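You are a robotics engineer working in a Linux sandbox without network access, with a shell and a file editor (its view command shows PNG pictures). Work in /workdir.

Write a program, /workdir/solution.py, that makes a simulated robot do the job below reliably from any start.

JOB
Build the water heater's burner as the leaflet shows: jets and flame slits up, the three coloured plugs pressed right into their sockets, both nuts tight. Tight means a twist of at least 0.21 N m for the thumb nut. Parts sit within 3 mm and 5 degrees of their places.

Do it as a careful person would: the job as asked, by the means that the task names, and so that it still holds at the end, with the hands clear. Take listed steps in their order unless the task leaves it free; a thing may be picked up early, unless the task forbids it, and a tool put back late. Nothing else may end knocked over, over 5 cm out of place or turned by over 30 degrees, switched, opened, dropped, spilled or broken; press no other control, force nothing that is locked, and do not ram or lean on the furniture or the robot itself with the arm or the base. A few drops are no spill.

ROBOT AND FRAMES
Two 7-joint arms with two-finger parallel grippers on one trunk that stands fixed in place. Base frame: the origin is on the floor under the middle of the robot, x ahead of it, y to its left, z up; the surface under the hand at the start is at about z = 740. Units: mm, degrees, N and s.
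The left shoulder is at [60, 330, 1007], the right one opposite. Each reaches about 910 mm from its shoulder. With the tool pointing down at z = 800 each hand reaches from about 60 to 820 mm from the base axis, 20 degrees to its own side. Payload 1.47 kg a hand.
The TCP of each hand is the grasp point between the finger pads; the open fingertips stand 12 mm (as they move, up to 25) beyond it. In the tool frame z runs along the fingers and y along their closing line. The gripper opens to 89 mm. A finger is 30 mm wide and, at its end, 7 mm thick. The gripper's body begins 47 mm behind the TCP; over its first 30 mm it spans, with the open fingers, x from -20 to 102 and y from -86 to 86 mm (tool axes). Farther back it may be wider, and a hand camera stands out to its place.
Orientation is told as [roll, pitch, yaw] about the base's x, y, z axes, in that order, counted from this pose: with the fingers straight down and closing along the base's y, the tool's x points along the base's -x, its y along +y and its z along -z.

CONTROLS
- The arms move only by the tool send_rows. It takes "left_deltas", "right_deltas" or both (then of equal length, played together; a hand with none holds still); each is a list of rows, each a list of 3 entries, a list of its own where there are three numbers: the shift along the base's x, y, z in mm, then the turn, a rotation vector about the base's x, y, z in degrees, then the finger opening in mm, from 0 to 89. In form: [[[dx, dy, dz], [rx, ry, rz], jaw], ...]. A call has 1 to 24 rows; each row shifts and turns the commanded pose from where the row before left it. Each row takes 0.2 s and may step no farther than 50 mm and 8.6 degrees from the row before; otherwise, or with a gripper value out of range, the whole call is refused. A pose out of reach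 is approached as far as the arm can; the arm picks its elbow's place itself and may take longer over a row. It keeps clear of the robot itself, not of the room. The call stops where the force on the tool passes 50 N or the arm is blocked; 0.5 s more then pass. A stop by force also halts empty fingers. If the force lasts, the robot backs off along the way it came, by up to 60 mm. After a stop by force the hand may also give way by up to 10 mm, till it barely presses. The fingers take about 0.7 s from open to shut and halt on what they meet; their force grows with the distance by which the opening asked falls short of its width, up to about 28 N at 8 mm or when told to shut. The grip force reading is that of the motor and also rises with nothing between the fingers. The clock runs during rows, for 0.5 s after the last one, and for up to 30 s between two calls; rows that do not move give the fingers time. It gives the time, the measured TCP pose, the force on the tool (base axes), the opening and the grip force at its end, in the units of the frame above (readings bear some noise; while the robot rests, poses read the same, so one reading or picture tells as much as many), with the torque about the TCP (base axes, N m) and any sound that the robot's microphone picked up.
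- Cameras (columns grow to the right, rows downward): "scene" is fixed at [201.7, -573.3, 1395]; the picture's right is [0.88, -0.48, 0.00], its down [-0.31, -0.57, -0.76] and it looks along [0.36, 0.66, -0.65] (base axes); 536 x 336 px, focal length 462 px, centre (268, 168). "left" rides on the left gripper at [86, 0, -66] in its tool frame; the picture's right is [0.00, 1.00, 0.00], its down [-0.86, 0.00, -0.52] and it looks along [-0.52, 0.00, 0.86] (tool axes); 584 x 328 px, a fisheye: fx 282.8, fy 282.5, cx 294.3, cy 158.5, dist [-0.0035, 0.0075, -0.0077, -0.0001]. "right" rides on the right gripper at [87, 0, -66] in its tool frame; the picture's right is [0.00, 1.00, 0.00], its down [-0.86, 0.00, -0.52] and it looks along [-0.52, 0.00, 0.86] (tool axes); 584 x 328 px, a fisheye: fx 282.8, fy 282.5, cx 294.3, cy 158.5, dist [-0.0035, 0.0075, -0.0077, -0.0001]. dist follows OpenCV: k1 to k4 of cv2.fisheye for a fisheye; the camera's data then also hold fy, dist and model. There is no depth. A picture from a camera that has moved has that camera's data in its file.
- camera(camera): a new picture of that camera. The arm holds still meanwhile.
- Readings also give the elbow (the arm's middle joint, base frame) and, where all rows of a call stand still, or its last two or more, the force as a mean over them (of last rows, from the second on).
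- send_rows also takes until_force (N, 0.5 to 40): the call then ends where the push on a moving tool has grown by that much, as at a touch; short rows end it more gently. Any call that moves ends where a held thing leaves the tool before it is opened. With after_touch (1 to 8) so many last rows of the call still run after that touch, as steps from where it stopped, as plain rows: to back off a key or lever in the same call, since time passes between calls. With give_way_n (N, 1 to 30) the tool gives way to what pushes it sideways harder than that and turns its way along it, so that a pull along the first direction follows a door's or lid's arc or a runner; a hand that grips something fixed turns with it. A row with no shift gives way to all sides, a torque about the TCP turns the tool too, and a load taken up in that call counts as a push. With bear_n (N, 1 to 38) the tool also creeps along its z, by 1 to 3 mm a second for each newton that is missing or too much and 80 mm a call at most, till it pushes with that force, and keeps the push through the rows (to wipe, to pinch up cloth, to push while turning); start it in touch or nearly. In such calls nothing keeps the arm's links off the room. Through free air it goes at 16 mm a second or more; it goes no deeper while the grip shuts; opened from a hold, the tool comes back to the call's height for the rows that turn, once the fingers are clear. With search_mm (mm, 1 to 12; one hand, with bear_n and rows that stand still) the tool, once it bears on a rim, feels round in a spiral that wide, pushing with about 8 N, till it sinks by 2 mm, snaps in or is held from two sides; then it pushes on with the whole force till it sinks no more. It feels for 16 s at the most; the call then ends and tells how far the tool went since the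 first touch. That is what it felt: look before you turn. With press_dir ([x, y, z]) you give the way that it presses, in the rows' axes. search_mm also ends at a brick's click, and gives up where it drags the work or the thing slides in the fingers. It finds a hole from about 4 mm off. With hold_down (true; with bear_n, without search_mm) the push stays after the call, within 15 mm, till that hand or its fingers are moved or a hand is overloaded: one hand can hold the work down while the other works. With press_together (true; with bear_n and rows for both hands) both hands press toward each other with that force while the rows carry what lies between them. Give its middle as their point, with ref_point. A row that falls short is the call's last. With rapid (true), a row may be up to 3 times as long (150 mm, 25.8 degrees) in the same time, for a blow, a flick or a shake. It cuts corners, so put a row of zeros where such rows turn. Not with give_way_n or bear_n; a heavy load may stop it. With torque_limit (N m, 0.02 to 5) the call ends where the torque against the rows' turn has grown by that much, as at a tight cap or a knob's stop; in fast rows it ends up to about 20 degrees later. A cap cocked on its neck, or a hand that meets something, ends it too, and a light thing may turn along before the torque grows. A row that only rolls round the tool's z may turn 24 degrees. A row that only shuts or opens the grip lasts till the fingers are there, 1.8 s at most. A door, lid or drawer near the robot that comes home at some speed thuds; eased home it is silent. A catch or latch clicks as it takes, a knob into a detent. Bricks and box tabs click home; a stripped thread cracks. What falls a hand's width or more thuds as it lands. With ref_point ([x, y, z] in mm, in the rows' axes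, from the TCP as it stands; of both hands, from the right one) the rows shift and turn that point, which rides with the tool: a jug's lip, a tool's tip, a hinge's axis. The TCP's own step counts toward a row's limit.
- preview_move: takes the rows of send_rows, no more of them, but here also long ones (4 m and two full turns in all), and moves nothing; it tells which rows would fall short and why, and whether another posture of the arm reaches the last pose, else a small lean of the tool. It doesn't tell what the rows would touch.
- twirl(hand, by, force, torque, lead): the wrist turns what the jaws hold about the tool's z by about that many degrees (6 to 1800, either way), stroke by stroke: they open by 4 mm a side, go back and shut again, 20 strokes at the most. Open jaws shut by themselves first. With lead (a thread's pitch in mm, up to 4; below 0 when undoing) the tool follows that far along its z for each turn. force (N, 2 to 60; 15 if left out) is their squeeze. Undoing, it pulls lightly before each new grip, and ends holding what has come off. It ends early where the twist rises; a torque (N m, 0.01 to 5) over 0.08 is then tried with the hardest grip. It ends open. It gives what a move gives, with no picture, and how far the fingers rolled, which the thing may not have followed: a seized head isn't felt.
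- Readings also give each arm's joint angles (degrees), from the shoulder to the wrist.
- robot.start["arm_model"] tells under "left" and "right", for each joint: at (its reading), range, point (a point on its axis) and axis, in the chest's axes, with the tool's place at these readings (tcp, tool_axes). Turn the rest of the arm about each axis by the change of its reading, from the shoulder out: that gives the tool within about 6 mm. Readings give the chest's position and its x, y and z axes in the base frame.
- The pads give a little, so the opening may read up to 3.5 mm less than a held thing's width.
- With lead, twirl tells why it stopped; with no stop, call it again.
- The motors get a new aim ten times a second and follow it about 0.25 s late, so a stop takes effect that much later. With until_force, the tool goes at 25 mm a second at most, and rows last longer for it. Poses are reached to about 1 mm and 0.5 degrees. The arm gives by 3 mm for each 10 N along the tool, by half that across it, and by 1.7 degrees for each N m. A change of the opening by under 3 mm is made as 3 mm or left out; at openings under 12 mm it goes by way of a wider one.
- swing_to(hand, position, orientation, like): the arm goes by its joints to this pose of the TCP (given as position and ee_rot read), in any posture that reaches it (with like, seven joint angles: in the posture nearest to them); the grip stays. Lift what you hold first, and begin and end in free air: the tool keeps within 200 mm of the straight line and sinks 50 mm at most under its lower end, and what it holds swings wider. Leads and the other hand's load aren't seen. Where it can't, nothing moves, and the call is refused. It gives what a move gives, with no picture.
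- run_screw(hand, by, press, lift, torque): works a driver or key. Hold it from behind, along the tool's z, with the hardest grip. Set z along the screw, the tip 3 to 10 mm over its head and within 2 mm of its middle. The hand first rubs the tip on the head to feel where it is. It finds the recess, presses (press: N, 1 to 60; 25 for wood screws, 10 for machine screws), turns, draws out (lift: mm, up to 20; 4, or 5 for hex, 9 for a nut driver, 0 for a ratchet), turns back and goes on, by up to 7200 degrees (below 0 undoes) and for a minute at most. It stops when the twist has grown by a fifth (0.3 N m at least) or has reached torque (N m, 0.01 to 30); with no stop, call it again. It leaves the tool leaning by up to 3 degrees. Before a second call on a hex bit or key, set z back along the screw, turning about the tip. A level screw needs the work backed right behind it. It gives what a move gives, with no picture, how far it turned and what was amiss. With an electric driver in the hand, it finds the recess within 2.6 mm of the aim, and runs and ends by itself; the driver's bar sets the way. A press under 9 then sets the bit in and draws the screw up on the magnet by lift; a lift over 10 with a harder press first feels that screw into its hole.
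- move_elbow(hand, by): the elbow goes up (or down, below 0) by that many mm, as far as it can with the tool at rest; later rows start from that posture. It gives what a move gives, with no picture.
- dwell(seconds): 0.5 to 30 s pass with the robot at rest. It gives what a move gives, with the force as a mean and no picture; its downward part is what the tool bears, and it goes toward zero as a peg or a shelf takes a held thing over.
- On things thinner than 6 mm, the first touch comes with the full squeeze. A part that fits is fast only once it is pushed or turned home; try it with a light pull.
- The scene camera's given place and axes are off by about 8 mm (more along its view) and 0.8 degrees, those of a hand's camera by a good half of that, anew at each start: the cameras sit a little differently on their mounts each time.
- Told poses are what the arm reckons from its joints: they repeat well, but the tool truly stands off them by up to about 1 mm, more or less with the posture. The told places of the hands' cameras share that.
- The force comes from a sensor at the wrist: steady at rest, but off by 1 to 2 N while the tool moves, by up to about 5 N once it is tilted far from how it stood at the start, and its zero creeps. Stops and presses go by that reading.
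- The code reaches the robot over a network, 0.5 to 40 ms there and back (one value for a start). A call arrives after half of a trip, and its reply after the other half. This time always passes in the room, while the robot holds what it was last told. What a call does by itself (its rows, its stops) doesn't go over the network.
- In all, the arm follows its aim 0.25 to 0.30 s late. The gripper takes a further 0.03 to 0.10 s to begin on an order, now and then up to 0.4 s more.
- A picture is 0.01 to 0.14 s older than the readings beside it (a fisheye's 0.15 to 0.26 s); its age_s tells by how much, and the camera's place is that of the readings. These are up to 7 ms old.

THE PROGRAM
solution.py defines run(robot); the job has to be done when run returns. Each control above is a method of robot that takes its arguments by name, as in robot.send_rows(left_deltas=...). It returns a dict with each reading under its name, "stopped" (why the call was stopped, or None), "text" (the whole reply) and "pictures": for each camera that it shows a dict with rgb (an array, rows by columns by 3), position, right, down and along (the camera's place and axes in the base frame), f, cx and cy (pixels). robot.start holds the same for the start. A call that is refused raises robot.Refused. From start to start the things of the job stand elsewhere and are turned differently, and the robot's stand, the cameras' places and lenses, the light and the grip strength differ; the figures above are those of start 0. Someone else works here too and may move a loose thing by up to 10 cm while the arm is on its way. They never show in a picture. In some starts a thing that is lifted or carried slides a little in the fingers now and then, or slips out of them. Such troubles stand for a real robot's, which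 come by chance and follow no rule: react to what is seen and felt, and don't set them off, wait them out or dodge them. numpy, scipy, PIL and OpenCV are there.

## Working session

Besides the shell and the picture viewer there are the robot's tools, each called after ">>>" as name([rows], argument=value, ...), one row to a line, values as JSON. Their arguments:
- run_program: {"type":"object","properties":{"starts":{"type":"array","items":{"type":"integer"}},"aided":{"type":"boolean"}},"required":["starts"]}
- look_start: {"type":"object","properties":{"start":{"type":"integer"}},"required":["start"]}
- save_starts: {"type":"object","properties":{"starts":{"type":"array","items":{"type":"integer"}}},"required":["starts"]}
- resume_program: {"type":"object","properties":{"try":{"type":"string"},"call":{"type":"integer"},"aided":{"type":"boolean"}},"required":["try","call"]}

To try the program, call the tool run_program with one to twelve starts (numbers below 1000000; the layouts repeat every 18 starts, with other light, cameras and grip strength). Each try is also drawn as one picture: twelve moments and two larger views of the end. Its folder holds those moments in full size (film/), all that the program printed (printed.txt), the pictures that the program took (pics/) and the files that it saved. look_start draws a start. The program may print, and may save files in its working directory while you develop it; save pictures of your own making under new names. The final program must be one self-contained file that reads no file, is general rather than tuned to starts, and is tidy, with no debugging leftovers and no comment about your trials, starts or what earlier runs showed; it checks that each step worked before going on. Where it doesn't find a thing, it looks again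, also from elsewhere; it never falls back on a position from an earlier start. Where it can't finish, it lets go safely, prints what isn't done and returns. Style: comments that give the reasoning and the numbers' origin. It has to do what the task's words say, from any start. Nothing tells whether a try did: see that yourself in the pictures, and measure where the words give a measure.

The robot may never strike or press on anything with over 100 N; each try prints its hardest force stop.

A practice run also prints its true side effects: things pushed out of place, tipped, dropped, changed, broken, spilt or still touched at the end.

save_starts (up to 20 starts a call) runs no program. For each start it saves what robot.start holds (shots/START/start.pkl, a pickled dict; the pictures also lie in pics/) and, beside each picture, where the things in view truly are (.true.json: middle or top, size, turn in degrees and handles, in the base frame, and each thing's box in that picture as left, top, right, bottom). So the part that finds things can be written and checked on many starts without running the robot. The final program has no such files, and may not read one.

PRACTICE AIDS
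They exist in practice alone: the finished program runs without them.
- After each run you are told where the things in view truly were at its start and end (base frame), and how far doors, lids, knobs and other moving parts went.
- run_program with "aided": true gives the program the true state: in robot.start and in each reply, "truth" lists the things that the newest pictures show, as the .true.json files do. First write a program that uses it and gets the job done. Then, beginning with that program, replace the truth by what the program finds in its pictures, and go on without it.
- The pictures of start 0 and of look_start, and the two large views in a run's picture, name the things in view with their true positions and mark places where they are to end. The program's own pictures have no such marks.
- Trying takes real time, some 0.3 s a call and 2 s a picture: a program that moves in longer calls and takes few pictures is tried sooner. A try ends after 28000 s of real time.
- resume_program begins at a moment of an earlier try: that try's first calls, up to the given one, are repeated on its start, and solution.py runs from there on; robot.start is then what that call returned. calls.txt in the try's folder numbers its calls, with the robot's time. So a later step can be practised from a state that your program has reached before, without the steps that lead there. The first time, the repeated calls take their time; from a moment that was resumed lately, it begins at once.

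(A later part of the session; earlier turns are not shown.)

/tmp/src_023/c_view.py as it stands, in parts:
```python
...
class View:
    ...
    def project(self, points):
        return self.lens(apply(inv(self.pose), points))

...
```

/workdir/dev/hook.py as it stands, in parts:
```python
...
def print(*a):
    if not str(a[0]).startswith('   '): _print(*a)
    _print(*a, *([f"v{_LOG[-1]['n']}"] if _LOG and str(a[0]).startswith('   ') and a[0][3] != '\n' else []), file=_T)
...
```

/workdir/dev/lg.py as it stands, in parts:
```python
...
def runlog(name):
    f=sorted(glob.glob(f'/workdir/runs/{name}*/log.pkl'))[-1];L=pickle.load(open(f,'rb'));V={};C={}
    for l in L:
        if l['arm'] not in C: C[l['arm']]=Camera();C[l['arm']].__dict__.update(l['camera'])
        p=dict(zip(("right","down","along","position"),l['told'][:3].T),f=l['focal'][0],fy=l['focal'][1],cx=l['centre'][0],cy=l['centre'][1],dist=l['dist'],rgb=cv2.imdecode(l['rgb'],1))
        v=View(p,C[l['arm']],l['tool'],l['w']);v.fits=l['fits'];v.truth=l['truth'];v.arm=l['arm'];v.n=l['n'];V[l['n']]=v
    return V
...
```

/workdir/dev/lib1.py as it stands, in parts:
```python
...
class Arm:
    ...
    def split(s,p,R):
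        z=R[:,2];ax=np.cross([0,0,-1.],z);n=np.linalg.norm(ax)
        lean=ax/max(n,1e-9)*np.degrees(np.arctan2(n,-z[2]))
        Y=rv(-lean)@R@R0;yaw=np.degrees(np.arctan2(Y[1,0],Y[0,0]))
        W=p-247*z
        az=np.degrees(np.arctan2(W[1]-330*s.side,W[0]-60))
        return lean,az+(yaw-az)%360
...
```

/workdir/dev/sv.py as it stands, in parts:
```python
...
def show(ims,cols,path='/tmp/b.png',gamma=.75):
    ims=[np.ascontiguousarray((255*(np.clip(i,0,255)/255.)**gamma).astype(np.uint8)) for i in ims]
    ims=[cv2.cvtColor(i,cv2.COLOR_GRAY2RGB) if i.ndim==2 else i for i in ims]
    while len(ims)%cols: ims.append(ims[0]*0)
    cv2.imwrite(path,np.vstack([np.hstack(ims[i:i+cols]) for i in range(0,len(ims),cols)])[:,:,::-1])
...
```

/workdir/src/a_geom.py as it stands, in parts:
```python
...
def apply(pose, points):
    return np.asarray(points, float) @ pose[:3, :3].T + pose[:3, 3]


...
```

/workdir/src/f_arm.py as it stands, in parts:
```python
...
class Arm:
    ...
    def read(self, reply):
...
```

```bash
cd /workdir && cat src/h_job.py; cat dev/hook.py dev/build.py dev/sm.sh dev/tr.sh dev/lg.py
```

```text
# ---------------------------------------------------------------------------------------------
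# The job.
# ---------------------------------------------------------------------------------------------


class Step:
    """A part's place in the frame's axes, and the turns about it that are as good. `entry` is how high
    above it a part that misses comes to rest; one that sinks `sink` deeper has found its way in."""

    def __init__(self, name, kind, place, yaws, entry, sink):
        self.name, self.kind, self.entry, self.sink = name, kind, entry, sink
        self.places = [place @ turn(2, yaw) for yaw in yaws]


# In the leaflet's order. The manifold meets its cradle's rim first, and a bar the teeth of the combs.
# A plug sinks 6 mm or more before its fit begins, a nut 4.5 mm before its thread does.
STEPS = [Step("jet manifold", MANIFOLDS, shift(z=FLOOR), (0, 180), 12.4, 5.5),
         *[Step(colour + " plug", PLUG_KINDS[colour], shift(x, SOCKET_Y, SOCKET_TOP), range(0, 360, 20), PIN, 4.2)
           for colour, (x, _) in SOCKETS.items()],
         *[Step(f"bar {n + 1}", BARS, shift(x, 0, SLOT_BOTTOM), (90, 270), 20.5, 9) for n, x in enumerate(SLOTS)],
         Step("clamp strap", STRAPS, shift(z=POST_TOP), (0, 180), STUD_TOP - POST_TOP, 9),
         *[Step(f"thumb nut {n + 1}", NUTS, shift(x, 0, POST_TOP + 9), range(0, 360, 45), STUD_TOP - POST_TOP - 9, 2.7)
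           for n, x in enumerate((-STUD_X, STUD_X))]]
SURVEY = ((400, 390), (400, 220), (400, 50), (580, 50), (580, 220), (580, 390), (760, 390), (760, 220), (760, 50))
SURVEY_SHIFTS = ((0, 0), (-50, 60), (-20, -50))
PECKS = [(0, 0), *circle(0, 0, 0, 1.1, 6)[:, :2], (0, 0), *circle(0, 0, 0, 2.2, 12)[:, :2], (0, 0)]
SOLID = [FRAME, *(kind.shape for kind in PARTS)]
TRIES = 5
SEEN = 0.35  # a shape that is there matches by 0.5 or more


def camera_at(x, y, z, yaw, pitch=31):
    """The tool's pose that puts its camera at a point; at 31 degrees of pitch it looks straight down."""
    return shift(x, y, z) @ turn(2, yaw) @ turn(1, pitch) @ DOWN @ shift(-86, 0, 66)


def parked(side, loaded=False):
    """Where a hand waits; with a load it stays over the table."""
    x, y, z, yaw = (390, 220, 1010, -20) if loaded else (280, 520, 1100, 40)
    return shift(x, y * side, z) @ turn(2, 180 + yaw * side) @ DOWN


def above(tool):
    return shift(*lift_way(tool)) @ tool


class Job:
    def __init__(self, robot):
        self.arms = {arm.side: arm for arm in (Arm(robot, "left"), Arm(robot, "right"))}
        self.things = []  # everything on the table
        self.frame = None
        self.built = {}  # the parts in the burner, with their poses in the frame's axes
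        self.load = None  # the part in a hand
        self.surveys = 0
        self.step = STEPS[0]  # debug
        self.misses = []  # hands and tool poses with which something has gone wrong

    def around(self, thing=None):
        """The things that stand about, but for one and for what is being carried."""
        return [other for other in self.things if other is not thing and other is not self.load]

    # Moving ------------------------------------------------------------------------------------

    def move(self, arm, goal):
        """Takes a hand to a pose through free air; returns whether the arm could follow."""
        if max(gap(arm.tool, goal)) < 3:
            return True
        load = None if arm.held is None else apply(arm.held, self.load.shape.corners)
        way = plan_way(arm.tool, goal, arm.side, arm.jaw or arm.width, self.around(), load)
        if way is None:
            raise Mishap("there is no free way for the hand")
        if not arm.follow(way) and arm.stopped != "out of reach":
            raise Mishap(f"the hand was stopped on its way ({arm.stopped})")
        return max(gap(arm.tool, goal)) < 6

    def park(self, arm):
        """Draws an arm back and unwinds it."""
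        goal = parked(arm.side, arm.held is not None)
        if not self.move(arm, goal):
            raise Mishap("the arm cannot be drawn back")
        arm.unwind(goal)

    def retreat(self, arm):
        """Gets a hand out of whatever it has run into: it rises till there is a free way back."""
        for _ in range(5):
            try:
                return self.park(arm)
            except Mishap:
                arm.go(above(arm.tool), 10, until_force=15)
        arm.unwind(parked(arm.side, arm.held is not None))

    def travel(self, arm, goal, fresh=False):
        """Takes a hand to its work, with the other one out of the way and no joint at its end."""
        self.park(self.arms[-arm.side])
        # Past 90 degrees the shoulder is about to turn over, and would soon meet its end.
        if not self.move(arm, goal) or abs(arm.joints[[0, 2]]).max() > (90 if fresh else 165):
            self.park(arm)
            if not self.move(arm, goal):
                raise Mishap("the arm cannot reach its work")

    # Looking -----------------------------------------------------------------------------------

    def overview(self, arm):
        """Pictures of one half of the table, from above everything on it; each time from other places."""
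        arm.jaw, views = OPEN, []
        dx, dy = SURVEY_SHIFTS[self.surveys % len(SURVEY_SHIFTS)]
        for x, y in SURVEY:
            arm.go(camera_at(x + dx, (y + dy) * arm.side, 1150, 180))
            views.append(arm.look())
        arm.go(parked(arm.side))
        return views

    def survey(self):
        """Looks over the table, again if the frame is not to be seen, and takes stock."""
        for _ in SURVEY_SHIFTS:
            halves = {arm: self.overview(arm) for arm in self.arms.values()}
            self.surveys += 1
            if self.frame is None:
                for own in halves.values():
                    place_camera(own)
                    balance_camera(own)
            views = sum(halves.values(), [])
            leaflets = find_leaflets(views)
            # With parts in it the frame is harder to find, but it may still be where it was.
            guesses = [thing.pose for thing in find(FRAMES, 1, views, leaflets) + [self.frame] if thing]
            fits = [fit(FRAME, pose, nearest(views, pose, 5), others=self.riders(pose)) for pose in guesses]
            pose, match = max(fits, key=lambda result: result[1], default=(None, 0))
            print("   survey", len(guesses), self.frame and (pose - self.frame.pose)[:2, 3], round(match, 2))
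            if match > SEEN:
                break
        else:
            raise Mishap("the burner's frame is not to be seen")
        if self.frame is None:
            self.things, self.frame = leaflets, Thing(FRAME, pose, FRAMES)
            for arm, own in halves.items():
                pose = self.calibrate(arm, own, pose)
        self.set_frame(pose)
        missing = {kind: count - sum(thing.kind is kind for thing in self.built) for kind, count in PARTS.items()}
        self.things = take_stock(views, [*leaflets, self.frame, *self.built], missing)
        print("   stock", [(t.kind.name, t.pose[:3, 3].round().astype(int).tolist()) for t in self.things if t.kind is self.step.kind and t not in self.built])

    def calibrate(self, arm, overview, frame):
        """A camera that is turned on its mount sees the frame elsewhere from each side; that tells
        the turn. Returns the frame's pose."""
        close = []
        for yaw in heading(frame[:3, 3] - shoulder(arm.side)) + np.array([60, 180, 300]):
            for share in np.arange(0, 0.5, 0.05):  # as nearly above it as the arm reaches
                spot = frame[:3, 3] + share * (shoulder(arm.side) - frame[:3, 3])
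                tool = camera_at(*spot[:2], 1050, yaw, 20)
                if view_cost(shift(z=20) @ tool, arm.side, OPEN, self.things) < 4:
                    with contextlib.suppress(Mishap):
                        self.travel(arm, tool)
                        close.append(arm.look())
                    break
        self.retreat(arm)
        for widths in ((5, 4, 3, 2, 1.5), (2, 1.5, 1)):
            frame, _ = fit(FRAME, frame, close + nearest(overview, frame, 3), widths=widths, mount_doubt=(0, 0, 0, 0.5, 0.5, 0.5))
            place_camera(overview)
        return frame

    def begin(self):
        for arm in self.arms.values():
            arm.go(shift(z=max(0, 1060 - arm.tool[2, 3])) @ arm.tool)  # above the leaflets' tops
            arm.go(parked(arm.side))
        self.survey()

    def riders(self, frame):
        """The parts in the burner, with its frame at a pose."""
        return [Thing(thing.shape, frame @ place) for thing, place in self.built.items()]

    def set_frame(self, seen):
        """The frame carries along the parts in it."""
        self.frame.pose = shift(*seen[:2, 3], TABLE) @ turn(2, heading(seen[:, 0]))
        for thing, place in self.built.items():
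            thing.pose = self.frame.pose @ place

    def check_frame(self, view):
        """Finds the frame and returns its pose as the camera sees it:
        height and tilt are left free, which takes up the errors of arm and camera."""
        hiding = [*self.built, *([self.load] if self.load else [])]
        seen, match = fit(FRAME, self.frame.pose, [view], (2, 2, 1.5, 0.3, 0.3, 1), others=hiding, widths=(5, 3, 2, 1.3, 1, 1))
        if match < SEEN:
            raise Mishap("the frame is not where it was")
        self.set_frame(seen)
        return seen

    def check_load(self, arm, view):
        """Fits the part in the fingers with the hand's own camera. It may have slid down, and swivelled
        about the pads; a plug is tilted on its way, so for a plug "down" can be any way along the pads."""
        thing, taken = self.load, arm.tool @ arm.taken
        pads = shift(*apply(arm.tool, [0, 0, 15])) @ turn(2, heading(arm.tool[:3, 1]) - 90)
        pads = pads @ turn(0, np.degrees(np.arcsin(arm.tool[2, 1])))
        free = 3 if thing.kind.name in SOCKETS else 0.7
        pose, match = fit(thing.shape, taken, [view], (min(free, 1.5), 0.3, 1.5, 0.2, 0.5, 0.3), pads, widths=(4, 3, 2, 1.3, 1, 1))
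        guesses = itertools.product((0, -5, 5) if free > 1 else (0,), (0, -4, -8), (0, -6, 6, -14, 14, -25, 25))
        slid, better = max((fit(thing.shape, pads @ shift(x, 0, z) @ turn(1, swivel) @ inv(pads) @ taken, [view],
                                (free, 0.3, 3, 0.2, 4, 0.3), pads, widths=(4, 2, 1.3, 1)) for x, z, swivel in guesses),
                           key=lambda result: result[1])
        change = inv(pads) @ slid @ inv(taken) @ pads
        print("   held", (inv(pads) @ pose @ inv(taken) @ pads)[:3, 3], round(match, 2), change[:3, 3], round(rotvec(change)[1], 1), round(better, 2))
        if better > match + 0.15 and max(gap(change, shift())) > 2.5:
            print("   SLID", change[:3, 3], round(rotvec(change)[1], 1), round(match, 2), round(better, 2))
            pose, arm.taken = slid, inv(arm.tool) @ slid
        thing.pose, arm.held = pose, inv(arm.tool) @ pose

    # Handling ----------------------------------------------------------------------------------

    def pick(self, arm, thing, grasp):
        """Finds a part again from close by, and takes it."""
        tool = thing.pose @ grasp.tool
        roomy = [opening for opening in grasp.opening + np.array([0, 5, 10, 15])
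                 if opening <= OPEN and clearance(tool, arm.side, opening, self.around(thing), lift_way(tool))[0] > 5]
        arm.jaw = max(roomy, default=grasp.opening)
        # The camera sees a grasp edge-on, so it also looks from one side.
        sides = [(shift(z=z) @ above(tool) @ shift(y=y), 2 - abs(y) / 40 - z / 90) for y in (55, -55, 30, -30) for z in (45, 20)]
        aside, _ = min([(above(tool), 5), *sides], key=lambda option: option[1] + view_cost(option[0], arm.side, arm.jaw, self.around()))
        views = []
        for pose in (aside, above(tool)):
            self.travel(arm, pose, fresh=not views)
            views.append(arm.look())
        near = [t for t in self.around(thing) if t.shape in SOLID and gap(t.pose, thing.pose)[0] < 150]
        pose, match = look_closely(thing, views, near)
        print("   pick", (pose - thing.pose)[:3, 3], round(gap(pose, thing.pose)[1], 1), round(match, 2))
        if match < 0.2:
            raise Mishap("the part is not where it was")
        thing.pose = pose
        self.take(arm, thing, shift(z=TABLE - spot_of(thing)[2, 3]) @ pose @ grasp.tool, inv(grasp.level), grasp.width)

    def take(self, arm, thing, tool, held, width):
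        """Comes down to a pose, grips and lifts. `held` is where the part then is in the tool's axes."""
        opening = arm.jaw
        arm.go(shift(*0.6 * lift_way(tool)) @ tool)
        arm.go(tool, 3, until_force=5)
        if gap(arm.tool, tool)[0] > 4:
            raise Mishap("the fingers met something on their way down")
        arm.grip(0)
        if not -4 < arm.width - width < 3:  # the pads give by up to 3.5 mm
            arm.grip(opening)
            raise Mishap("the fingers did not close on the part")
        self.load, arm.held, arm.taken = thing, held, held
        if not arm.go(above(tool), 5, until_force=20):
            raise Mishap(f"the part did not come up ({arm.stopped})")
        self.check_load(arm, arm.look())

    def release(self, arm):
        arm.press(0)
        self.load.pose = arm.tool @ arm.held
        arm.grip(min(arm.width + 8, OPEN))
        self.load = arm.held = None
        arm.go(above(arm.tool), 15)

    def lay_down(self, arm, tool):
        self.travel(arm, above(tool))
        self.check_load(arm, arm.look())
        lowest = apply(tool @ arm.held, self.load.shape.corners)[:, 2].min()
        tool = shift(z=TABLE - lowest) @ tool
        if arm.go(shift(z=6) @ tool, 4, until_force=5):
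            arm.go(shift(z=-3) @ tool, 1.5, until_force=3)
        if arm.tool[2, 3] > tool[2, 3] + 8:
            raise Mishap("something lies where the part was to be laid down")
        self.release(arm)

    def put_aside(self, arm):
        """Lays down the part in the fingers, wherever there is room."""
        tools = (spot @ inv(arm.taken) for spot in free_spots(self.load, self.around()))
        handy = (tool for tool in tools if stance_cost(tool, arm.side, arm.width + 8, self.around()) < 4)
        for tool in itertools.islice(handy, 0, 30, 10):
            with contextlib.suppress(Mishap):
                return self.lay_down(arm, tool)
            if not self.still_holds(arm):
                return
        raise Mishap("there is nowhere to lay the part down")

    def still_holds(self, arm):
        """Whether the part is still in the fingers: they are told to shut, so without it they close."""
        if arm.held is not None:
            arm.rest(3)
            if arm.width < 1:
                self.load = arm.held = None
        return arm.held is not None

    def snap_home(self, arm, home):
        """Pushes a plug harder and harder till it snaps; push fits take up to 30 N. A plug that jams or
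        slides in the fingers stands straight again once it is let go, and is then gripped anew."""
        for _ in range(3):
            for force in (14, 22, 30, 38):
                arm.press(force)
                if "snap" in arm.heard:
                    return
            arm.press(0)
            arm.grip(arm.width + 8)
            arm.go(shift(z=5) @ home)
            arm.grip(0)
        raise Mishap("the plug did not snap home")

    def tighten(self, arm):
        """Runs a nut down its stud. One twirl gives a good two turns, and the thread takes six."""
        arm.press(0)
        turned, tight = 0, False
        while not tight and turned < 12 * 360:
            more, tight = arm.twirl(1800)
            turned += max(more, 360 * (not tight))
        print("   turned", turned, tight)
        if tight and turned > 4 * 360:
            return
        for _ in range(3 if tight else 0):  # it has jammed on the way, and comes off again
            if arm.twirl(-1800)[1] or arm.width < 30:
                break
        arm.grip(0)
        raise Mishap("the nut did not run down its stud")

    def insert(self, arm, step, place):
        """Brings the part in the fingers over its place, with frame and part in the same picture, and
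        lowers it till it is in. Where it meets a rim it feels for the way in, peck by peck.
        Returns the pose in which the tool would have it right home."""
        frame = self.frame.pose

        def tool_at(height):
            return shift(z=height) @ frame @ place @ inv(arm.held)

        def height():
            return (arm.tool @ arm.held - frame @ place)[2, 3]

        # It arrives clear of the studs if the arm reaches that high, as the frame may have been moved.
        clear = STUD_TOP + 25 - apply(place, self.load.shape.corners)[:, 2].min()
        levels = np.linspace(max(clear, step.entry + 40), step.entry + 30, 6)
        self.travel(arm, tool_at(min(levels, key=lambda level: view_cost(tool_at(level), arm.side, arm.width, []) - level / 10)))
        for level in (step.entry + 8, step.entry + 3):
            view = arm.look()
            self.check_load(arm, view)
            frame = self.check_frame(view)
            if not arm.go(tool_at(level), 5, until_force=10):
                raise Mishap(f"the hand was stopped above the burner ({arm.stopped})")
        rim = step.entry
        for offset in PECKS:
            arm.settle(shift(*offset) @ tool_at(step.entry + 3))
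            arm.go(shift(z=-3 - height()) @ arm.tool, 1.5, until_force=7)
            print("   touch", round(height(), 1))
            if not self.still_holds(arm):
                break
            if height() < rim - step.sink:
                return shift(z=-height()) @ arm.tool
            rim = max(rim, min(height(), step.entry + 3))
            arm.go(shift(z=3) @ arm.tool)
        raise Mishap("the part did not find its way in")

    def sits(self, arm, thing, place):
        """Whether a part is seen in its place. Seen from above, its height is twice as doubtful as the rest."""
        view = arm.look()
        goal = self.check_frame(view) @ place
        pose, match = fit(thing.shape, goal, [view], (2, 2, 3, 2, 2, 2), others=[self.frame, *self.built], widths=(5, 3, 2, 1.3, 1, 1))
        print("   confirm", (pose - goal)[:3, 3], rotvec(pose @ inv(goal)), round(match, 2))
        return match > SEEN and norm((pose - goal)[:3, 3] / [3, 3, 7]) < 1 and gap(pose, goal)[1] < 3.5

    def seat(self, arm, step, place):
        """Puts the part in the fingers into the burner. A plug is heard to snap and a nut is felt to come
        tight; the other parts just lie there, so they are looked at, and taken out again if they lie badly."""
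        thing, arm.heard = self.load, ""
        home = self.insert(arm, step, place)
        wrist = arm.joints[6]
        if step.kind is NUTS:
            self.tighten(arm)
            self.release(arm)
            arm.roll_to(wrist)
        elif step.kind.name in SOCKETS:
            self.snap_home(arm, home)
            self.release(arm)
        else:
            arm.press(8)
            arm.press(0)
            grip = arm.tool, arm.held, arm.width
            self.release(arm)
            if not self.sits(arm, thing, place):
                self.take(arm, thing, *grip)
                raise Mishap("the part does not sit in its place")
        self.built[thing] = place
        thing.pose = self.frame.pose @ place

    def install(self, step):
        """Takes a part to its place, if need be by way of spots where it can be gripped better."""
        for _ in range(4):
            loose = [t for t in self.things if t.kind is step.kind and t not in self.built]
            for thing in sorted(loose, key=lambda t: abs(t.pose[1, 3])):
                targets = [self.frame.pose @ place for place in step.places]
                plan = plan_move(thing, targets, self.around(thing), GRASPS[step.kind], self.misses)
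                if plan:
                    break
            else:
                raise Mishap("there is no way to take the part" if loose else "the part is not to be seen")
            side, grasp, pose, final = plan
            arm, place = self.arms[side], inv(self.frame.pose) @ pose
            self.misses.append((side, thing.pose @ grasp.tool))  # till it has worked
            self.pick(arm, thing, grasp)
            self.misses[-1] = (side, pose @ grasp.tool)
            if final:
                return self.seat(arm, step, place)
            self.lay_down(arm, pose @ grasp.level)
            self.misses.pop()
            thing.pose = pose
        raise Mishap("the part could not be laid handily")

    def free_hands(self):
        """Empties both hands and parks them. A part that is stuck is left where it is."""
        for arm in self.arms.values():
            if self.still_holds(arm):
                arm.press(0)
                if arm.go(above(arm.tool), 5, until_force=20) or arm.stopped == "out of reach":
                    self.put_aside(arm)
                elif self.still_holds(arm):
                    self.release(arm)
            self.retreat(arm)

    def complete(self, step):
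        """Does a step; after a mishap it clears up, takes stock anew and tries again."""
        self.step = step  # debug
        self.misses = []
        for tries_left in range(TRIES)[::-1]:
            try:
                return self.install(step)
            except Mishap as mishap:
                print(f"{step.name}: {mishap}")
                if not tries_left:
                    raise
            self.free_hands()
            self.survey()


def run(robot):
    job, done = Job(robot), 0
    try:
        job.begin()
        for step in STEPS:
            print("   \n" + step.name)
            job.complete(step)
            done += 1
    except Mishap as mishap:
        print(f"Stopped: {mishap}. Not done: " + ", ".join(step.name for step in STEPS[done:]))
    try:
        job.free_hands()
    except Mishap as mishap:
        print(f"The hands are not clear: {mishap}")
    if done == len(STEPS):
        print("The burner is built.")
import pickle, time as _time
np.set_printoptions(precision=1, suppress=True, linewidth=200)
_LOG = []; NEEDED = {FRAMES: 1, **PARTS}
_run, _fit = run, fit
class _Robot:
    def __init__(s, r): s.r, s.start, s.n, s.job = r, r.start, 0, None; s.Refused = r.Refused
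    def __getattr__(s, name):
        f = getattr(s.r, name)
        def call(**k):
            r = f(**k); s.n += 1
            if name == 'camera':
                s.truth = r.get('truth')
            else:
                a = k.get('hand') or ('left' if 'left_deltas' in k else 'right')
                o = {x: y for x, y in k.items() if 'deltas' not in x}
                rows = k.get(a + '_deltas', [])
                d = np.sum([x[0] for x in rows], 0) if rows else ''
                _T.write(f"  #{s.n} {a[0]} {name[:5]} n{len(rows)} d{d} j{rows[-1][2] if rows else ''} {o} -> p{np.array(r[a+'_position'])} F{np.array(r[a+'_ft_force'])} T{np.array(r[a+'_ft_torque']).round(2).tolist()} w{r[a+'_grip_width']} {(r['stopped'] or '').split('hand): ')[-1][:75]}{' q%s' % np.array(r[a+'_joint angles']).astype(int) if len(rows) > 14 or not rows else ''}\n")
                ex = [l for l in r['text'].split('\n') if not l.startswith(('left_', 'right_', 't:', 'chest', 'picture')) and 'joints allow' not in l and not l.startswith(('stops so far', 'stopped in'))]
                if ex: _T.write('      ' + ' | '.join(ex)[:600] + '\n')
            return r
        return call
_T = open('trace.txt', 'w', buffering=1)
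_print = print
def print(*a):
    if not str(a[0]).startswith('   '): _print(*a)
    _print(*a, *([f"v{_LOG[-1]['n']}"] if _LOG and str(a[0]).startswith('   ') and a[0][3] != '\n' else []), file=_T)
_look = Arm.look
def _look2(self):
    v = _look(self); v.n = self.robot.n
    v.pic = None
    if self.held is not None and self.robot.truth:
        tr = self.robot.truth; tr = tr['things'] if isinstance(tr, dict) else tr
        c = apply(self.tool @ self.held, [0, 0, 0])
        ts = [t for t in tr if t['name'].split()[-1] in ('bar', 'nut', 'strap', 'manifold', 'plug', 'nozzle') or t['name'] == 'flame probe']
        if ts:
            t = min(ts, key=lambda t: norm(np.array(t['centre']) - c - [0, 0, 15]))
            _T.write(f"  tru {t['name']} in tool {apply(inv(self.tool), t['centre'])} size {t.get('size')}\n")
    _LOG.append(dict(n=v.n, arm=self.name, rgb=v.rgb, told=v.told, focal=v.focal, centre=v.centre, dist=v.dist, tool=v.tool, w=v.opening, camera=v.camera.__dict__, truth=self.robot.truth, fits=[]))
    return v
Arm.look = _look2
def _name(shape):
    return next((k.name for k in NEEDED if k.shape is shape), None)
def fit(shape, pose, views, *a, **k):
    p, m = _fit(shape, pose, views, *a, **k)
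    import sys
    who = sys._getframe(1).f_code.co_name
    if who == 'inspect':
        f = _LOG[-1]['fits']
        if not f or f[0][4] < m: f[:] = [(who, _name(shape), pose, p, m)]
    elif who not in ('find', '<listcomp>', '<genexpr>', 'look_closely', 'pick'):
        d = inv(pose) @ p
        if who != 'check_load': _T.write(f"  fit {who} {_name(shape)} v{[v.n for v in views]} match {m:.2f} moved {(p-pose)[:3,3]} rot {rotvec(d)} at {p[:3,3]}\n")
        for l in _LOG:
            if l['n'] == views[0].n: l['fits'].append((who, _name(shape), pose, p, m))
    return p, m
_lc = look_closely
def look_closely(thing, views, others):
    p, m = _lc(thing, views, others); _LOG[-1]['fits'].append(('pick', thing.kind.name, thing.pose, p, m)); return p, m
def run(robot):
    t0 = _time.time()
    try: _run(_Robot(robot))
    except Exception as e:
        import traceback; print(repr(e), [f'{f.name}:{f.lineno}' for f in traceback.extract_tb(e.__traceback__)][2:])
    finally:
        for l in _LOG: l['rgb'] = cv2.imencode('.png', l['rgb'])[1]
        pickle.dump(_LOG, open('log.pkl', 'wb')); print('real s', round(_time.time() - t0))
import glob,sys
# build.py [extra.py ...] : src modules (+ dev extras) -> solution.py
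args=sys.argv[1:];mods=None
if args and args[0].startswith('-'): mods=args.pop(0)[1:]
s=''.join(open(f).read() for f in sorted(glob.glob('/workdir/src/*.py')) if not mods or f.split('/')[-1][0] in mods)
for a in args: s+='\n\n'+open(a).read()
open('/workdir/solution.py','w').write(s)
#!/bin/bash
# sm.sh RUN [width] [skip regex]: summary lines of the trace
for d in /workdir/runs/$1*; do echo "== $d"; grep -v '^  #\|^  fit\|^  tru\|^    \|^ *$' $d/trace.txt | grep -v "${3:-^XXX}" | sed "s/  */ /g; s/\[ /[/g; s/ \]/]/g; s/-0\. /0 /g; s/-0\.\]/0]/g; s/\. / /g; s/\.\]/]/g" | awk '/^ /{printf " |%s",$0;next}{printf "\n%s",$0}' | cut -c1-${2:-900}; echo; done
#!/bin/bash
# tr.sh RUN from to : compact trace
awk -v a="$2" -v b="${3:-99999}" '/^  #/{n=substr($1,2)+0} n>=a&&n<=b' /workdir/runs/$1*/trace.txt | grep -v ' n1 d\[0. 0. 0.\] j[0-9.]* {} ' | sed "s/send_ //; s/  */ /g; s/\[ /[/g; s/{} //; s/'//g; s/, press_dir: \[0, 0, -1\]//" | cut -c1-${4:-230}
exec(open('/workdir/dev/sv.py').read());exec(src('a','b','c','d','e','f','g','h'))
NEEDED={FRAMES:1,**PARTS};SH={k.name:k.shape for k in NEEDED}
def runlog(name):
    f=sorted(glob.glob(f'/workdir/runs/{name}*/log.pkl'))[-1];L=pickle.load(open(f,'rb'));V={};C={}
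    for l in L:
        if l['arm'] not in C: C[l['arm']]=Camera();C[l['arm']].__dict__.update(l['camera'])
        p=dict(zip(("right","down","along","position"),l['told'][:3].T),f=l['focal'][0],fy=l['focal'][1],cx=l['centre'][0],cy=l['centre'][1],dist=l['dist'],rgb=cv2.imdecode(l['rgb'],1))
        v=View(p,C[l['arm']],l['tool'],l['w']);v.fits=l['fits'];v.truth=l['truth'];v.arm=l['arm'];v.n=l['n'];V[l['n']]=v
    return V
def pic(v,sc=2,crop=None,fits=True):
    it=[(SH[n],p) for who,n,p0,p,m in v.fits if n and fits]
    im=draw(v,it,sc,crop);cv2.putText(im,str(v.n),(5,20),0,.6,(255,0,255),2);return im
if __name__=='__main__' and len(sys.argv)>2 and sys.argv[0].endswith('lg.py'):
    V=runlog(sys.argv[1]);ids=[int(i) for i in sys.argv[2:]];n=len(ids)
    show([pic(V[i],3 if n==1 else 2 if n<5 else 1,(92,0,492,328) if 1<n<5 else None) for i in ids],1 if n==1 else 2 if n<5 else 3,gamma=1)
```

View /workdir/start0/pics/000_scene.png

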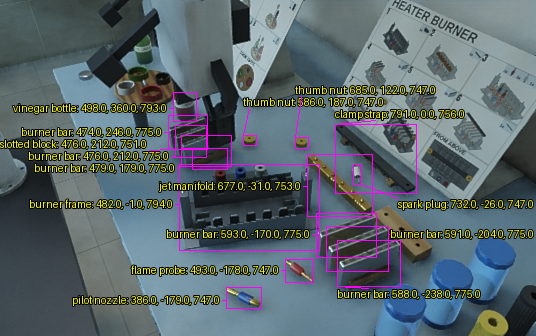

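```bash
cd /workdir && ls runs | tail -25 | tr '\n' ' '; echo; grep -n -i "left the\|slipped\|leaves\|thud" runs/02[3-5]*/trace.txt | sed 's/  */ /g' | cut -c1-260; cat dev/sv.py | head -70
```

```text
021_start12 022_start0 022_start1 022_start2 022_start3 023_start10 023_start11 023_start4 023_start5 023_start6 023_start7 023_start8 023_start9 024_start11 024_start8 025_start10 025_start11 025_start12 025_start13 025_start14 025_start15 025_start16 025_start17 025_start7 025_start8 
runs/023_start4/trace.txt:669: #558 r send_ n10 d[ 3.4 -203.4 95.6] j0.0 {} -> p[617. -43.6 890.6] F[-0.3 0. -0.3] T[0.0, -0.06, 0.0] w0.0 the held thing left the tool; the commanded pose is now the measured one
runs/023_start4/trace.txt:670: heard: thud
runs/023_start4/trace.txt:671:thumb nut 2: the hand was stopped on its way (stopped in row 7 (right hand): the held thing left the tool; the
runs/025_start11/trace.txt:815: #709 l send_ n21 d[ 99.9 166.2 -100.1] j0.0 {} -> p[601.3 -9.8 893.3] F[ 0. 0.6 -0.5] T[-0.12, -0.03, -0.03] w0.0 the held thing left the tool; the commanded pose is now the measured one q[ 24 37 10 78 -7 65 -33]
runs/025_start17/trace.txt:193: #191 r send_ n11 d[-0.4 0.6 50.7] j0.0 {'until_force': 20} -> p[ 400.4 -331.6 815.8] F[-0.1 0.2 -0.4] T[-0.03, -0.01, 0.0] w0.0 the held thing left the tool; the commanded pose is now the measured one
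runs/025_start17/trace.txt:194:blue plug: the part did not come up (stopped in row 11 (right hand): the held thing left the tool; the commanded pose is now the measured one)
runs/025_start17/trace.txt:681: #612 l send_ n1 d[0. 0. 0.] j0.0 {} -> p[530.6 -2.3 914.8] F[-0.2 -0.2 -0.5] T[0.03, -0.05, 0.01] w0.0 the held thing left the tool; the commanded pose is now the measured one
runs/025_start17/trace.txt:682: heard: thud
runs/025_start17/trace.txt:792: #718 l send_ n11 d[-228.1 -138. 0.2] j0.0 {} -> p[553.8 99.3 849.3] F[-0.3 -0.3 -0.6] T[0.03, -0.05, 0.01] w0.0 the held thing left the tool; the commanded pose is now the measured one
runs/025_start17/trace.txt:793: heard: thud
runs/025_start17/trace.txt:794:thumb nut 2: the hand was stopped on its way (stopped in row 4 (left hand): the held thing left the tool; the commanded pose is now the measured one)
import numpy as np
import pickle,glob,json,sys,time
def src(*names):
    return ''.join(open(f).read() for f in sorted(glob.glob('/workdir/src/*.py')) if not names or f.split('/')[-1][0] in names)
def survey(s):
    f=[g for g in sorted(glob.glob(f'/workdir/runs/0*_start{s}/log.pkl')) if g.split('/')[-2][:3] in('008','011','012')][0]
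    L=pickle.load(open(f,'rb'));m={'left':Camera(),'right':Camera()};V=[];T={}
    for l in L:
        v=View(l['pic'],m[l['arm']],l['tool'],l['w']);v.arm=l['arm'];V.append(v)
        tr=l['truth'];tr=tr['things'] if isinstance(tr,dict) else tr
        for t in tr: T[(t['name'],tuple(t['centre']))]=t
    for c in ('scene','left','right'):
        for t in json.load(open(f'/workdir/shots/{s}/pics/000_{c}.true.json'))['things']: T[(t['name'],tuple(t['centre']))]=t
    return V,m,list(T.values())
def show(ims,cols,path='/tmp/b.png',gamma=.75):
    ims=[np.ascontiguousarray((255*(np.clip(i,0,255)/255.)**gamma).astype(np.uint8)) for i in ims]
    ims=[cv2.cvtColor(i,cv2.COLOR_GRAY2RGB) if i.ndim==2 else i for i in ims]
    while len(ims)%cols: ims.append(ims[0]*0)
    cv2.imwrite(path,np.vstack([np.hstack(ims[i:i+cols]) for i in range(0,len(ims),cols)])[:,:,::-1])
def truth_pose(t):
    x,y,z=t['centre'];n=t['name'];P=shift(x,y,740)@turn(2,t['yaw'])
    if n=='burner frame': return P@shift(0,19)
    if n=='burner bar': return P@turn(2,90)@shift(z=8)
    if n=='clamp strap': return P@shift(z=12)
    if 'leaflet' in n: return P@shift(0,-96.5)
    if n in NAMES: return P@shift(-15,0,7.3)@turn(1,90)
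    return P
NAMES={'spark plug':'white','pilot nozzle':'blue','flame probe':'red'}
def shape_of(t):
    n=t['name']
    return PLUGS[NAMES[n]] if n in NAMES else {'burner frame':FRAME,'burner bar':BAR,'clamp strap':STRAP,'thumb nut':NUT,'jet manifold':MANIFOLD}.get(n)
def draw(v,items,sc=3,crop=None,others=()):
    im=cv2.resize((255*(v.rgb/255.)**.8).astype(np.uint8),None,fx=sc,fy=sc,interpolation=cv2.INTER_CUBIC)
    for sh,T in items:
        e=Edges(v,sh,T,others,2)
        for p in e.pixels: cv2.circle(im,tuple(int(round(c)) for c in ((p+.5)*sc-.5)*16),10,(255,255,0),-1,cv2.LINE_AA,4)
    if crop is not None: im=im[crop[1]*sc:crop[3]*sc,crop[0]*sc:crop[2]*sc]
    return im
np.set_printoptions(precision=2,suppress=True,linewidth=200)
def fit_dims(build,P,cases,widths=(3,2,1.5,1,1,.8),fixed=()):
    """cases: list of (view,pose,others)"""
    from scipy.spatial import cKDTree
    names=[k for k in P if k not in fixed]
    for w in widths:
        sh=build(P);D=[]
        for k in names:
            Q=dict(P);Q[k]+=0.02;s2=build(Q);d,i=cKDTree(s2.points).query(sh.points)
            D.append(np.where((d<0.1)[:,None],s2.points[i]-sh.points,0)/0.02)
        D=np.stack(D,-1);J=[];r=[];t=[]
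        for v,pose,oth in cases:
            e=Edges(v,sh,pose,oth,w)
            J.append(np.einsum('ni,nik->nk',e.by_pose[:,:3],D[e.index]));r.append(e.offset);t.append(e.trust*e.weight)
        J,r,t=map(np.concatenate,(J,r,t));x=np.zeros(len(names))
        for it in range(8):
            W=t/(1+((r-J@x)/(0.5*w))**2);x=np.linalg.solve(J.T@(J*W[:,None])+np.eye(len(x)),J.T@(W*r))
        for k,d in zip(names,x): P[k]+=d
    print({k:round(float(v),2) for k,v in P.items()},'med',np.median(abs(r[t>.3])).round(2))
    return P
def calibrated(s):
    V,m,T=survey(s);cal=pickle.load(open('/workdir/dev/cal.pkl','rb'))
    for a in m: m[a].mount[:]=cal[s,a][0]
    for v in V: v.free=v.clear_of_fingers()
    balance_camera(V[:9]);balance_camera(V[9:18])
    return V,m,T,cal[s,'right'][1]
def dump_things(things,path):
    pickle.dump([(t.kind.name if t.kind else None,t.shape.solids,t.pose,getattr(t,'belief',0)) for t in things],open(path,'wb'))
def load_things(s):
    K={k.name:k for k in [FRAMES,*PARTS,LEAFLETS,BLOCKS,HOUSINGS]}
    K.update({k+' plug':K[k] for k in SOCKETS})
    return [Thing(K[n].shape if n and n!='leaflet' else Shape(so,step=200.),p,K.get(n)) for n,so,p,b in pickle.load(open(f'/workdir/dev/map{s}.pkl','rb'))]
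```

```bash
cd /workdir && dev/sm.sh 025_start17 1500 held | tail -12; ls runs/025*17*/ ; cat runs/025*17*/printed.txt
```

```text
bar 6 | pick [-0.4 -0.3 0.2] 0.2 0.35 v539 | touch 3.3 v551 | confirm [-0.7 0.1 0.2] [0.4 0.3 0] 0.72 v564
clamp strap | pick [0.3 0.1 0] 0.1 0.57 v570 | touch -0.6 v583 | confirm [-0.6 -0.3 -0.6] [-0.6 -0.2 -0.1] 0.68 v596
thumb nut 1 | pick [0.6 -0.9 -0.1] 0.4 0.63 v604 | SLID [0 0.1 -6.9] 25.4 0.0 0.16 v613 | SLID [0.2 0 -8.5] -1.3 0.05 0.25 v616 | touch -3.0 v616
thumb nut 1: the part did not find its way in | survey 1 [-1 1.4] 0.61 v676 | stock [('nut', [432, 18, 740]), ('nut', [617, 138, 740])] v676 | pick [0.3 -0.5 -0.3] 0.3 0.63 v683 | touch 6.4 v695 | turned 2173.0 True v695
thumb nut 2 | pick [1.3 -0.1 0] 0.5 0.66 v711 | survey 1 [-1.1 0.6] 0.6 v776 | stock [('nut', [567, 119, 740])] v776 | pick [-1.5 0.3 -0.9] 0.1 0.38 v784 | SLID [0 0 -5] 15.0 0.2 0.36 v790 | touch 8.2 v797 | touch 7.9 v797 | turned 4320 False v797
thumb nut 2: the nut did not run down its stud | survey 1 [-0.5 -0.6] 0.59 v880 | stock [] v880
thumb nut 2: the part is not to be seen | survey 1 [-0.1 -0.1] 0.61 v936 | stock [] v936
thumb nut 2: the part is not to be seen | survey 1 [0 0.2] 0.59 v992 | stock [] v992
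thumb nut 2: the part is not to be seen
Stopped: the part is not to be seen Not done: thumb nut 2
real s 1417

calls.txt
film
film.png
log.pkl
pics
printed.txt
solution.py
trace.txt
blue plug: the part did not come up (stopped in row 11 (right hand): the held thing left the tool; the commanded pose is now the measured one)
thumb nut 1: the part did not find its way in
thumb nut 2: the hand was stopped on its way (stopped in row 4 (left hand): the held thing left the tool; the commanded pose is now the measured one)
thumb nut 2: the nut did not run down its stud
thumb nut 2: the part is not to be seen
thumb nut 2: the part is not to be seen
thumb nut 2: the part is not to be seen
Stopped: the part is not to be seen. Not done: thumb nut 2
real s 1417
```

```bash
cd /workdir && export OPENBLAS_NUM_THREADS=1 && python3 - <<'E'
exec(open('dev/lg.py').read().split("if __name__")[0])
V=runlog('025_start17')
ims=[]
for n,at in ((708,None),(711,None),(781,None),(784,None)):
    k=min(V,key=lambda i:abs(i-n));v=V[k]
    f=[f for kk in (711,784) for f in V[kk].fits if f[1]=='nut'][0 if n<750 else -1]
    c=v.project(apply(f[3],[0,0,7])).astype(int)
    im=cv2.resize(v.rgb[max(c[1]-45,0):max(c[1]-45,0)+90,c[0]-45:c[0]+45],None,fx=3,fy=3,interpolation=cv2.INTER_CUBIC);ims.append(im);print(k,c)
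show(ims,4,gamma=.8)
E
```

```text
708 [216 131]
711 [288 162]
781 [373 136]
784 [297 169]
```

View /tmp/b.png

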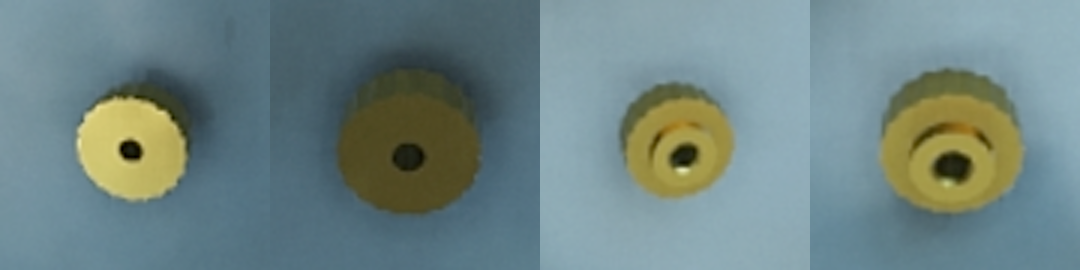

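```bash
cd /workdir && cat dev/slides.py; for r in 022 023 024 025; do python3 dev/slides.py $r 2>&1 | sed 's/  */ /g' | cut -c1-200; done | head -70
```

```text
import sys,glob,re,numpy as np
np.set_printoptions(precision=1,suppress=True)
for d in sorted(sum([glob.glob(f'/workdir/runs/{a}*') for a in sys.argv[1:]],[])):
    groups=[];n=0
    for l in open(d+'/trace.txt'):
        if l.startswith('  #'): n=int(l.split()[0][1:])
        if l.startswith('   pick'): groups.append([])
        m=re.match(r'  tru (.*) in tool \[(.*?)\]',l)
        if m and groups: groups[-1].append((n,m[1],np.array(m[2].split(),float)))
        if 'left the tool' in l and l.startswith('  #'): print(d[14:],'SLIP',groups[-1][0][1] if groups[-1] else '',l[:90].strip())
    for g in groups:
        g=[x for x in g if x[1]==g[0][1]]
        if g and np.abs(np.array([x[2] for x in g])-g[0][2]).max()>1.9: print(d[14:],g[0][1],' '.join(f"#{x[0]}{x[2]}" for x in g))
022_start1 burner bar #484[ 1.2 -0.9 38.1] #487[ 1.1 -0.8 38.6] #490[ 0.2 -1.3 42.4] #493[ 0.2 -1.5 43.5]
022_start2 SLIP jet manifold #93 r send_ n4 d[ 0.1 -0.2 50.3] j0.0 {} -> p[666. -42.4 822.4] F[ 0.7 -0.2 -0.3] T[0.0
022_start2 burner bar #465[ 3.5 0. 32.2] #468[ 3.9 -0.3 32.1] #471[ 3.7 -0.8 35. ] #474[ 2.6 -0.4 35.3]
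023_start4 SLIP thumb nut #558 r send_ n10 d[ 3.4 -203.4 95.6] j0.0 {} -> p[617. -43.6 890.6] F[-0.3 0. -0.
023_start5 burner bar #400[ 0.3 -0.7 40.9] #403[ 1. 0.1 43.6] #406[ 0.8 -0.4 43.3]
023_start6 spark plug #125[-6.8 0.9 24.2] #129[-9.3 0.2 23.5] #132[-9.1 0. 23.8]
023_start6 pilot nozzle #191[-12.1 1.2 18.4] #195[-14.2 -1.6 18.9] #198[-14.4 -0.8 19.3]
023_start6 flame probe #236[-2. 0.7 21.5] #240[ 1.3 -1. 21.5]
023_start6 flame probe #256[-11. -0.4 19.1] #260[-14.5 -1.3 19.4] #263[-14.4 -0.8 19.5]
023_start7 jet manifold #98[-16.7 0.3 17.2] #102[-15. 0.2 17.5] #105[-14.3 0.3 18. ]
023_start7 spark plug #128[-9.7 -0.1 18.6] #132[-12.4 0.6 17.4] #135[-12.2 0.4 18.4]
023_start7 pilot nozzle #195[-4. -0. 21.7] #198[-1.6 1.2 22.1]
023_start7 pilot nozzle #216[-11.5 -0.7 20.5] #220[-13.3 -0.2 20.4] #223[-13.5 0.4 20.2]
023_start9 burner bar #614[ 2.2 -0.1 38.8] #617[ 0.1 1.1 39.8] #620[ 0.5 0.8 39.5]
Traceback (most recent call last):
 File "/workdir/dev/slides.py", line 5, in <module>
 for l in open(d+'/trace.txt'):
 ~~~~^^^^^^^^^^^^^^^^
FileNotFoundError: [Errno 2] No such file or directory: '/workdir/runs/024_start11/trace.txt'
025_start11 SLIP thumb nut #709 l send_ n21 d[ 99.9 166.2 -100.1] j0.0 {} -> p[601.3 -9.8 893.3] F[ 0. 0.6 -0.
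025_start11 thumb nut #598[ 1.1 0.2 20.7] #601[ 0.4 0.6 21.4] #604[ 0.6 0.3 20.9] #618[ 0.8 0.2 22.9]
025_start12 burner bar #349[-0. 0.6 38.7] #352[ 0.2 -0.3 39.2] #355[-0.3 0.5 41.4]
025_start15 clamp strap #494[-37.1 0.7 33.8] #498[-35.3 -0.1 35.8] #501[-35.9 -0.2 35.7]
025_start16 jet manifold #98[-16.5 -0.1 18.1] #102[-17.7 0.4 17.2] #105[-18.6 0. 21.1]
025_start16 burner bar #429[ 2.1 -0.1 39.5] #432[ 1.7 -0.1 43.6] #435[ 0.6 -0.1 43.6]
025_start16 thumb nut #627[ 1.4 1.2 20.7] #631[-0. -1.3 21. ] #634[-0.4 -1.2 20.6]
025_start16 thumb nut #656[-2.4 1.2 23.4] #659[-2. -0.8 23.5]
025_start17 SLIP #191 r send_ n11 d[-0.4 0.6 50.7] j0.0 {'until_force': 20} -> p[ 400.4 -331.6 815.8] F
025_start17 SLIP thumb nut #612 l send_ n1 d[0. 0. 0.] j0.0 {} -> p[530.6 -2.3 914.8] F[-0.2 -0.2 -0.5] T[0.03, -0
025_start17 SLIP thumb nut #718 l send_ n11 d[-228.1 -138. 0.2] j0.0 {} -> p[553.8 99.3 849.3] F[-0.3 -0.3 -0.
025_start17 burner bar #514[ 1.3 0.4 38.5] #517[ 1.6 0.2 45.9] #520[ 0.9 0.7 45.3]
025_start17 burner bar #544[ 1.3 0. 39.3] #547[ 1.3 0.2 41.3] #550[ 2.2 -0.3 41.6]
025_start7 spark plug #134[-10.8 0.4 19.1] #138[-13.3 0.3 18.4] #141[-13.5 0.4 19. ]
025_start8 spark plug #148[-12.3 -0.6 17.6] #152[-10.1 -0.8 17.4] #155[-10.8 -0.8 17.7]
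025_start8 burner bar #585[10.1 -0.4 38.8] #588[ 9. -0.6 39.3] #591[ 8.2 -1.3 39.4]
```

```bash
cd /workdir && export OPENBLAS_NUM_THREADS=1 && python3 - <<'E'
exec(open('dev/lg.py').read().split("if __name__")[0])
V=runlog('025_start12')
ks=[k for k in V if any(f[1]=='bar' for f in V[k].fits)]
print([(k,V[k].fits[0][0]) for k in ks][:14])
allk=sorted(V)
pk=[k for k in ks if V[k].fits[0][0]=='pick']
k=pk[2];i=allk.index(k)
show([V[j].rgb for j in (allk[i-1],allk[i],allk[i+2],allk[i+4])],2,gamma=.8)
E
```

```text
[(344, 'pick'), (350, 'check_load'), (353, 'check_load'), (356, 'check_load'), (373, 'check_frame'), (379, 'pick'), (385, 'check_load'), (388, 'check_load'), (391, 'check_load'), (407, 'check_frame'), (415, 'pick'), (421, 'check_load'), (424, 'check_load'), (427, 'check_load')]
```

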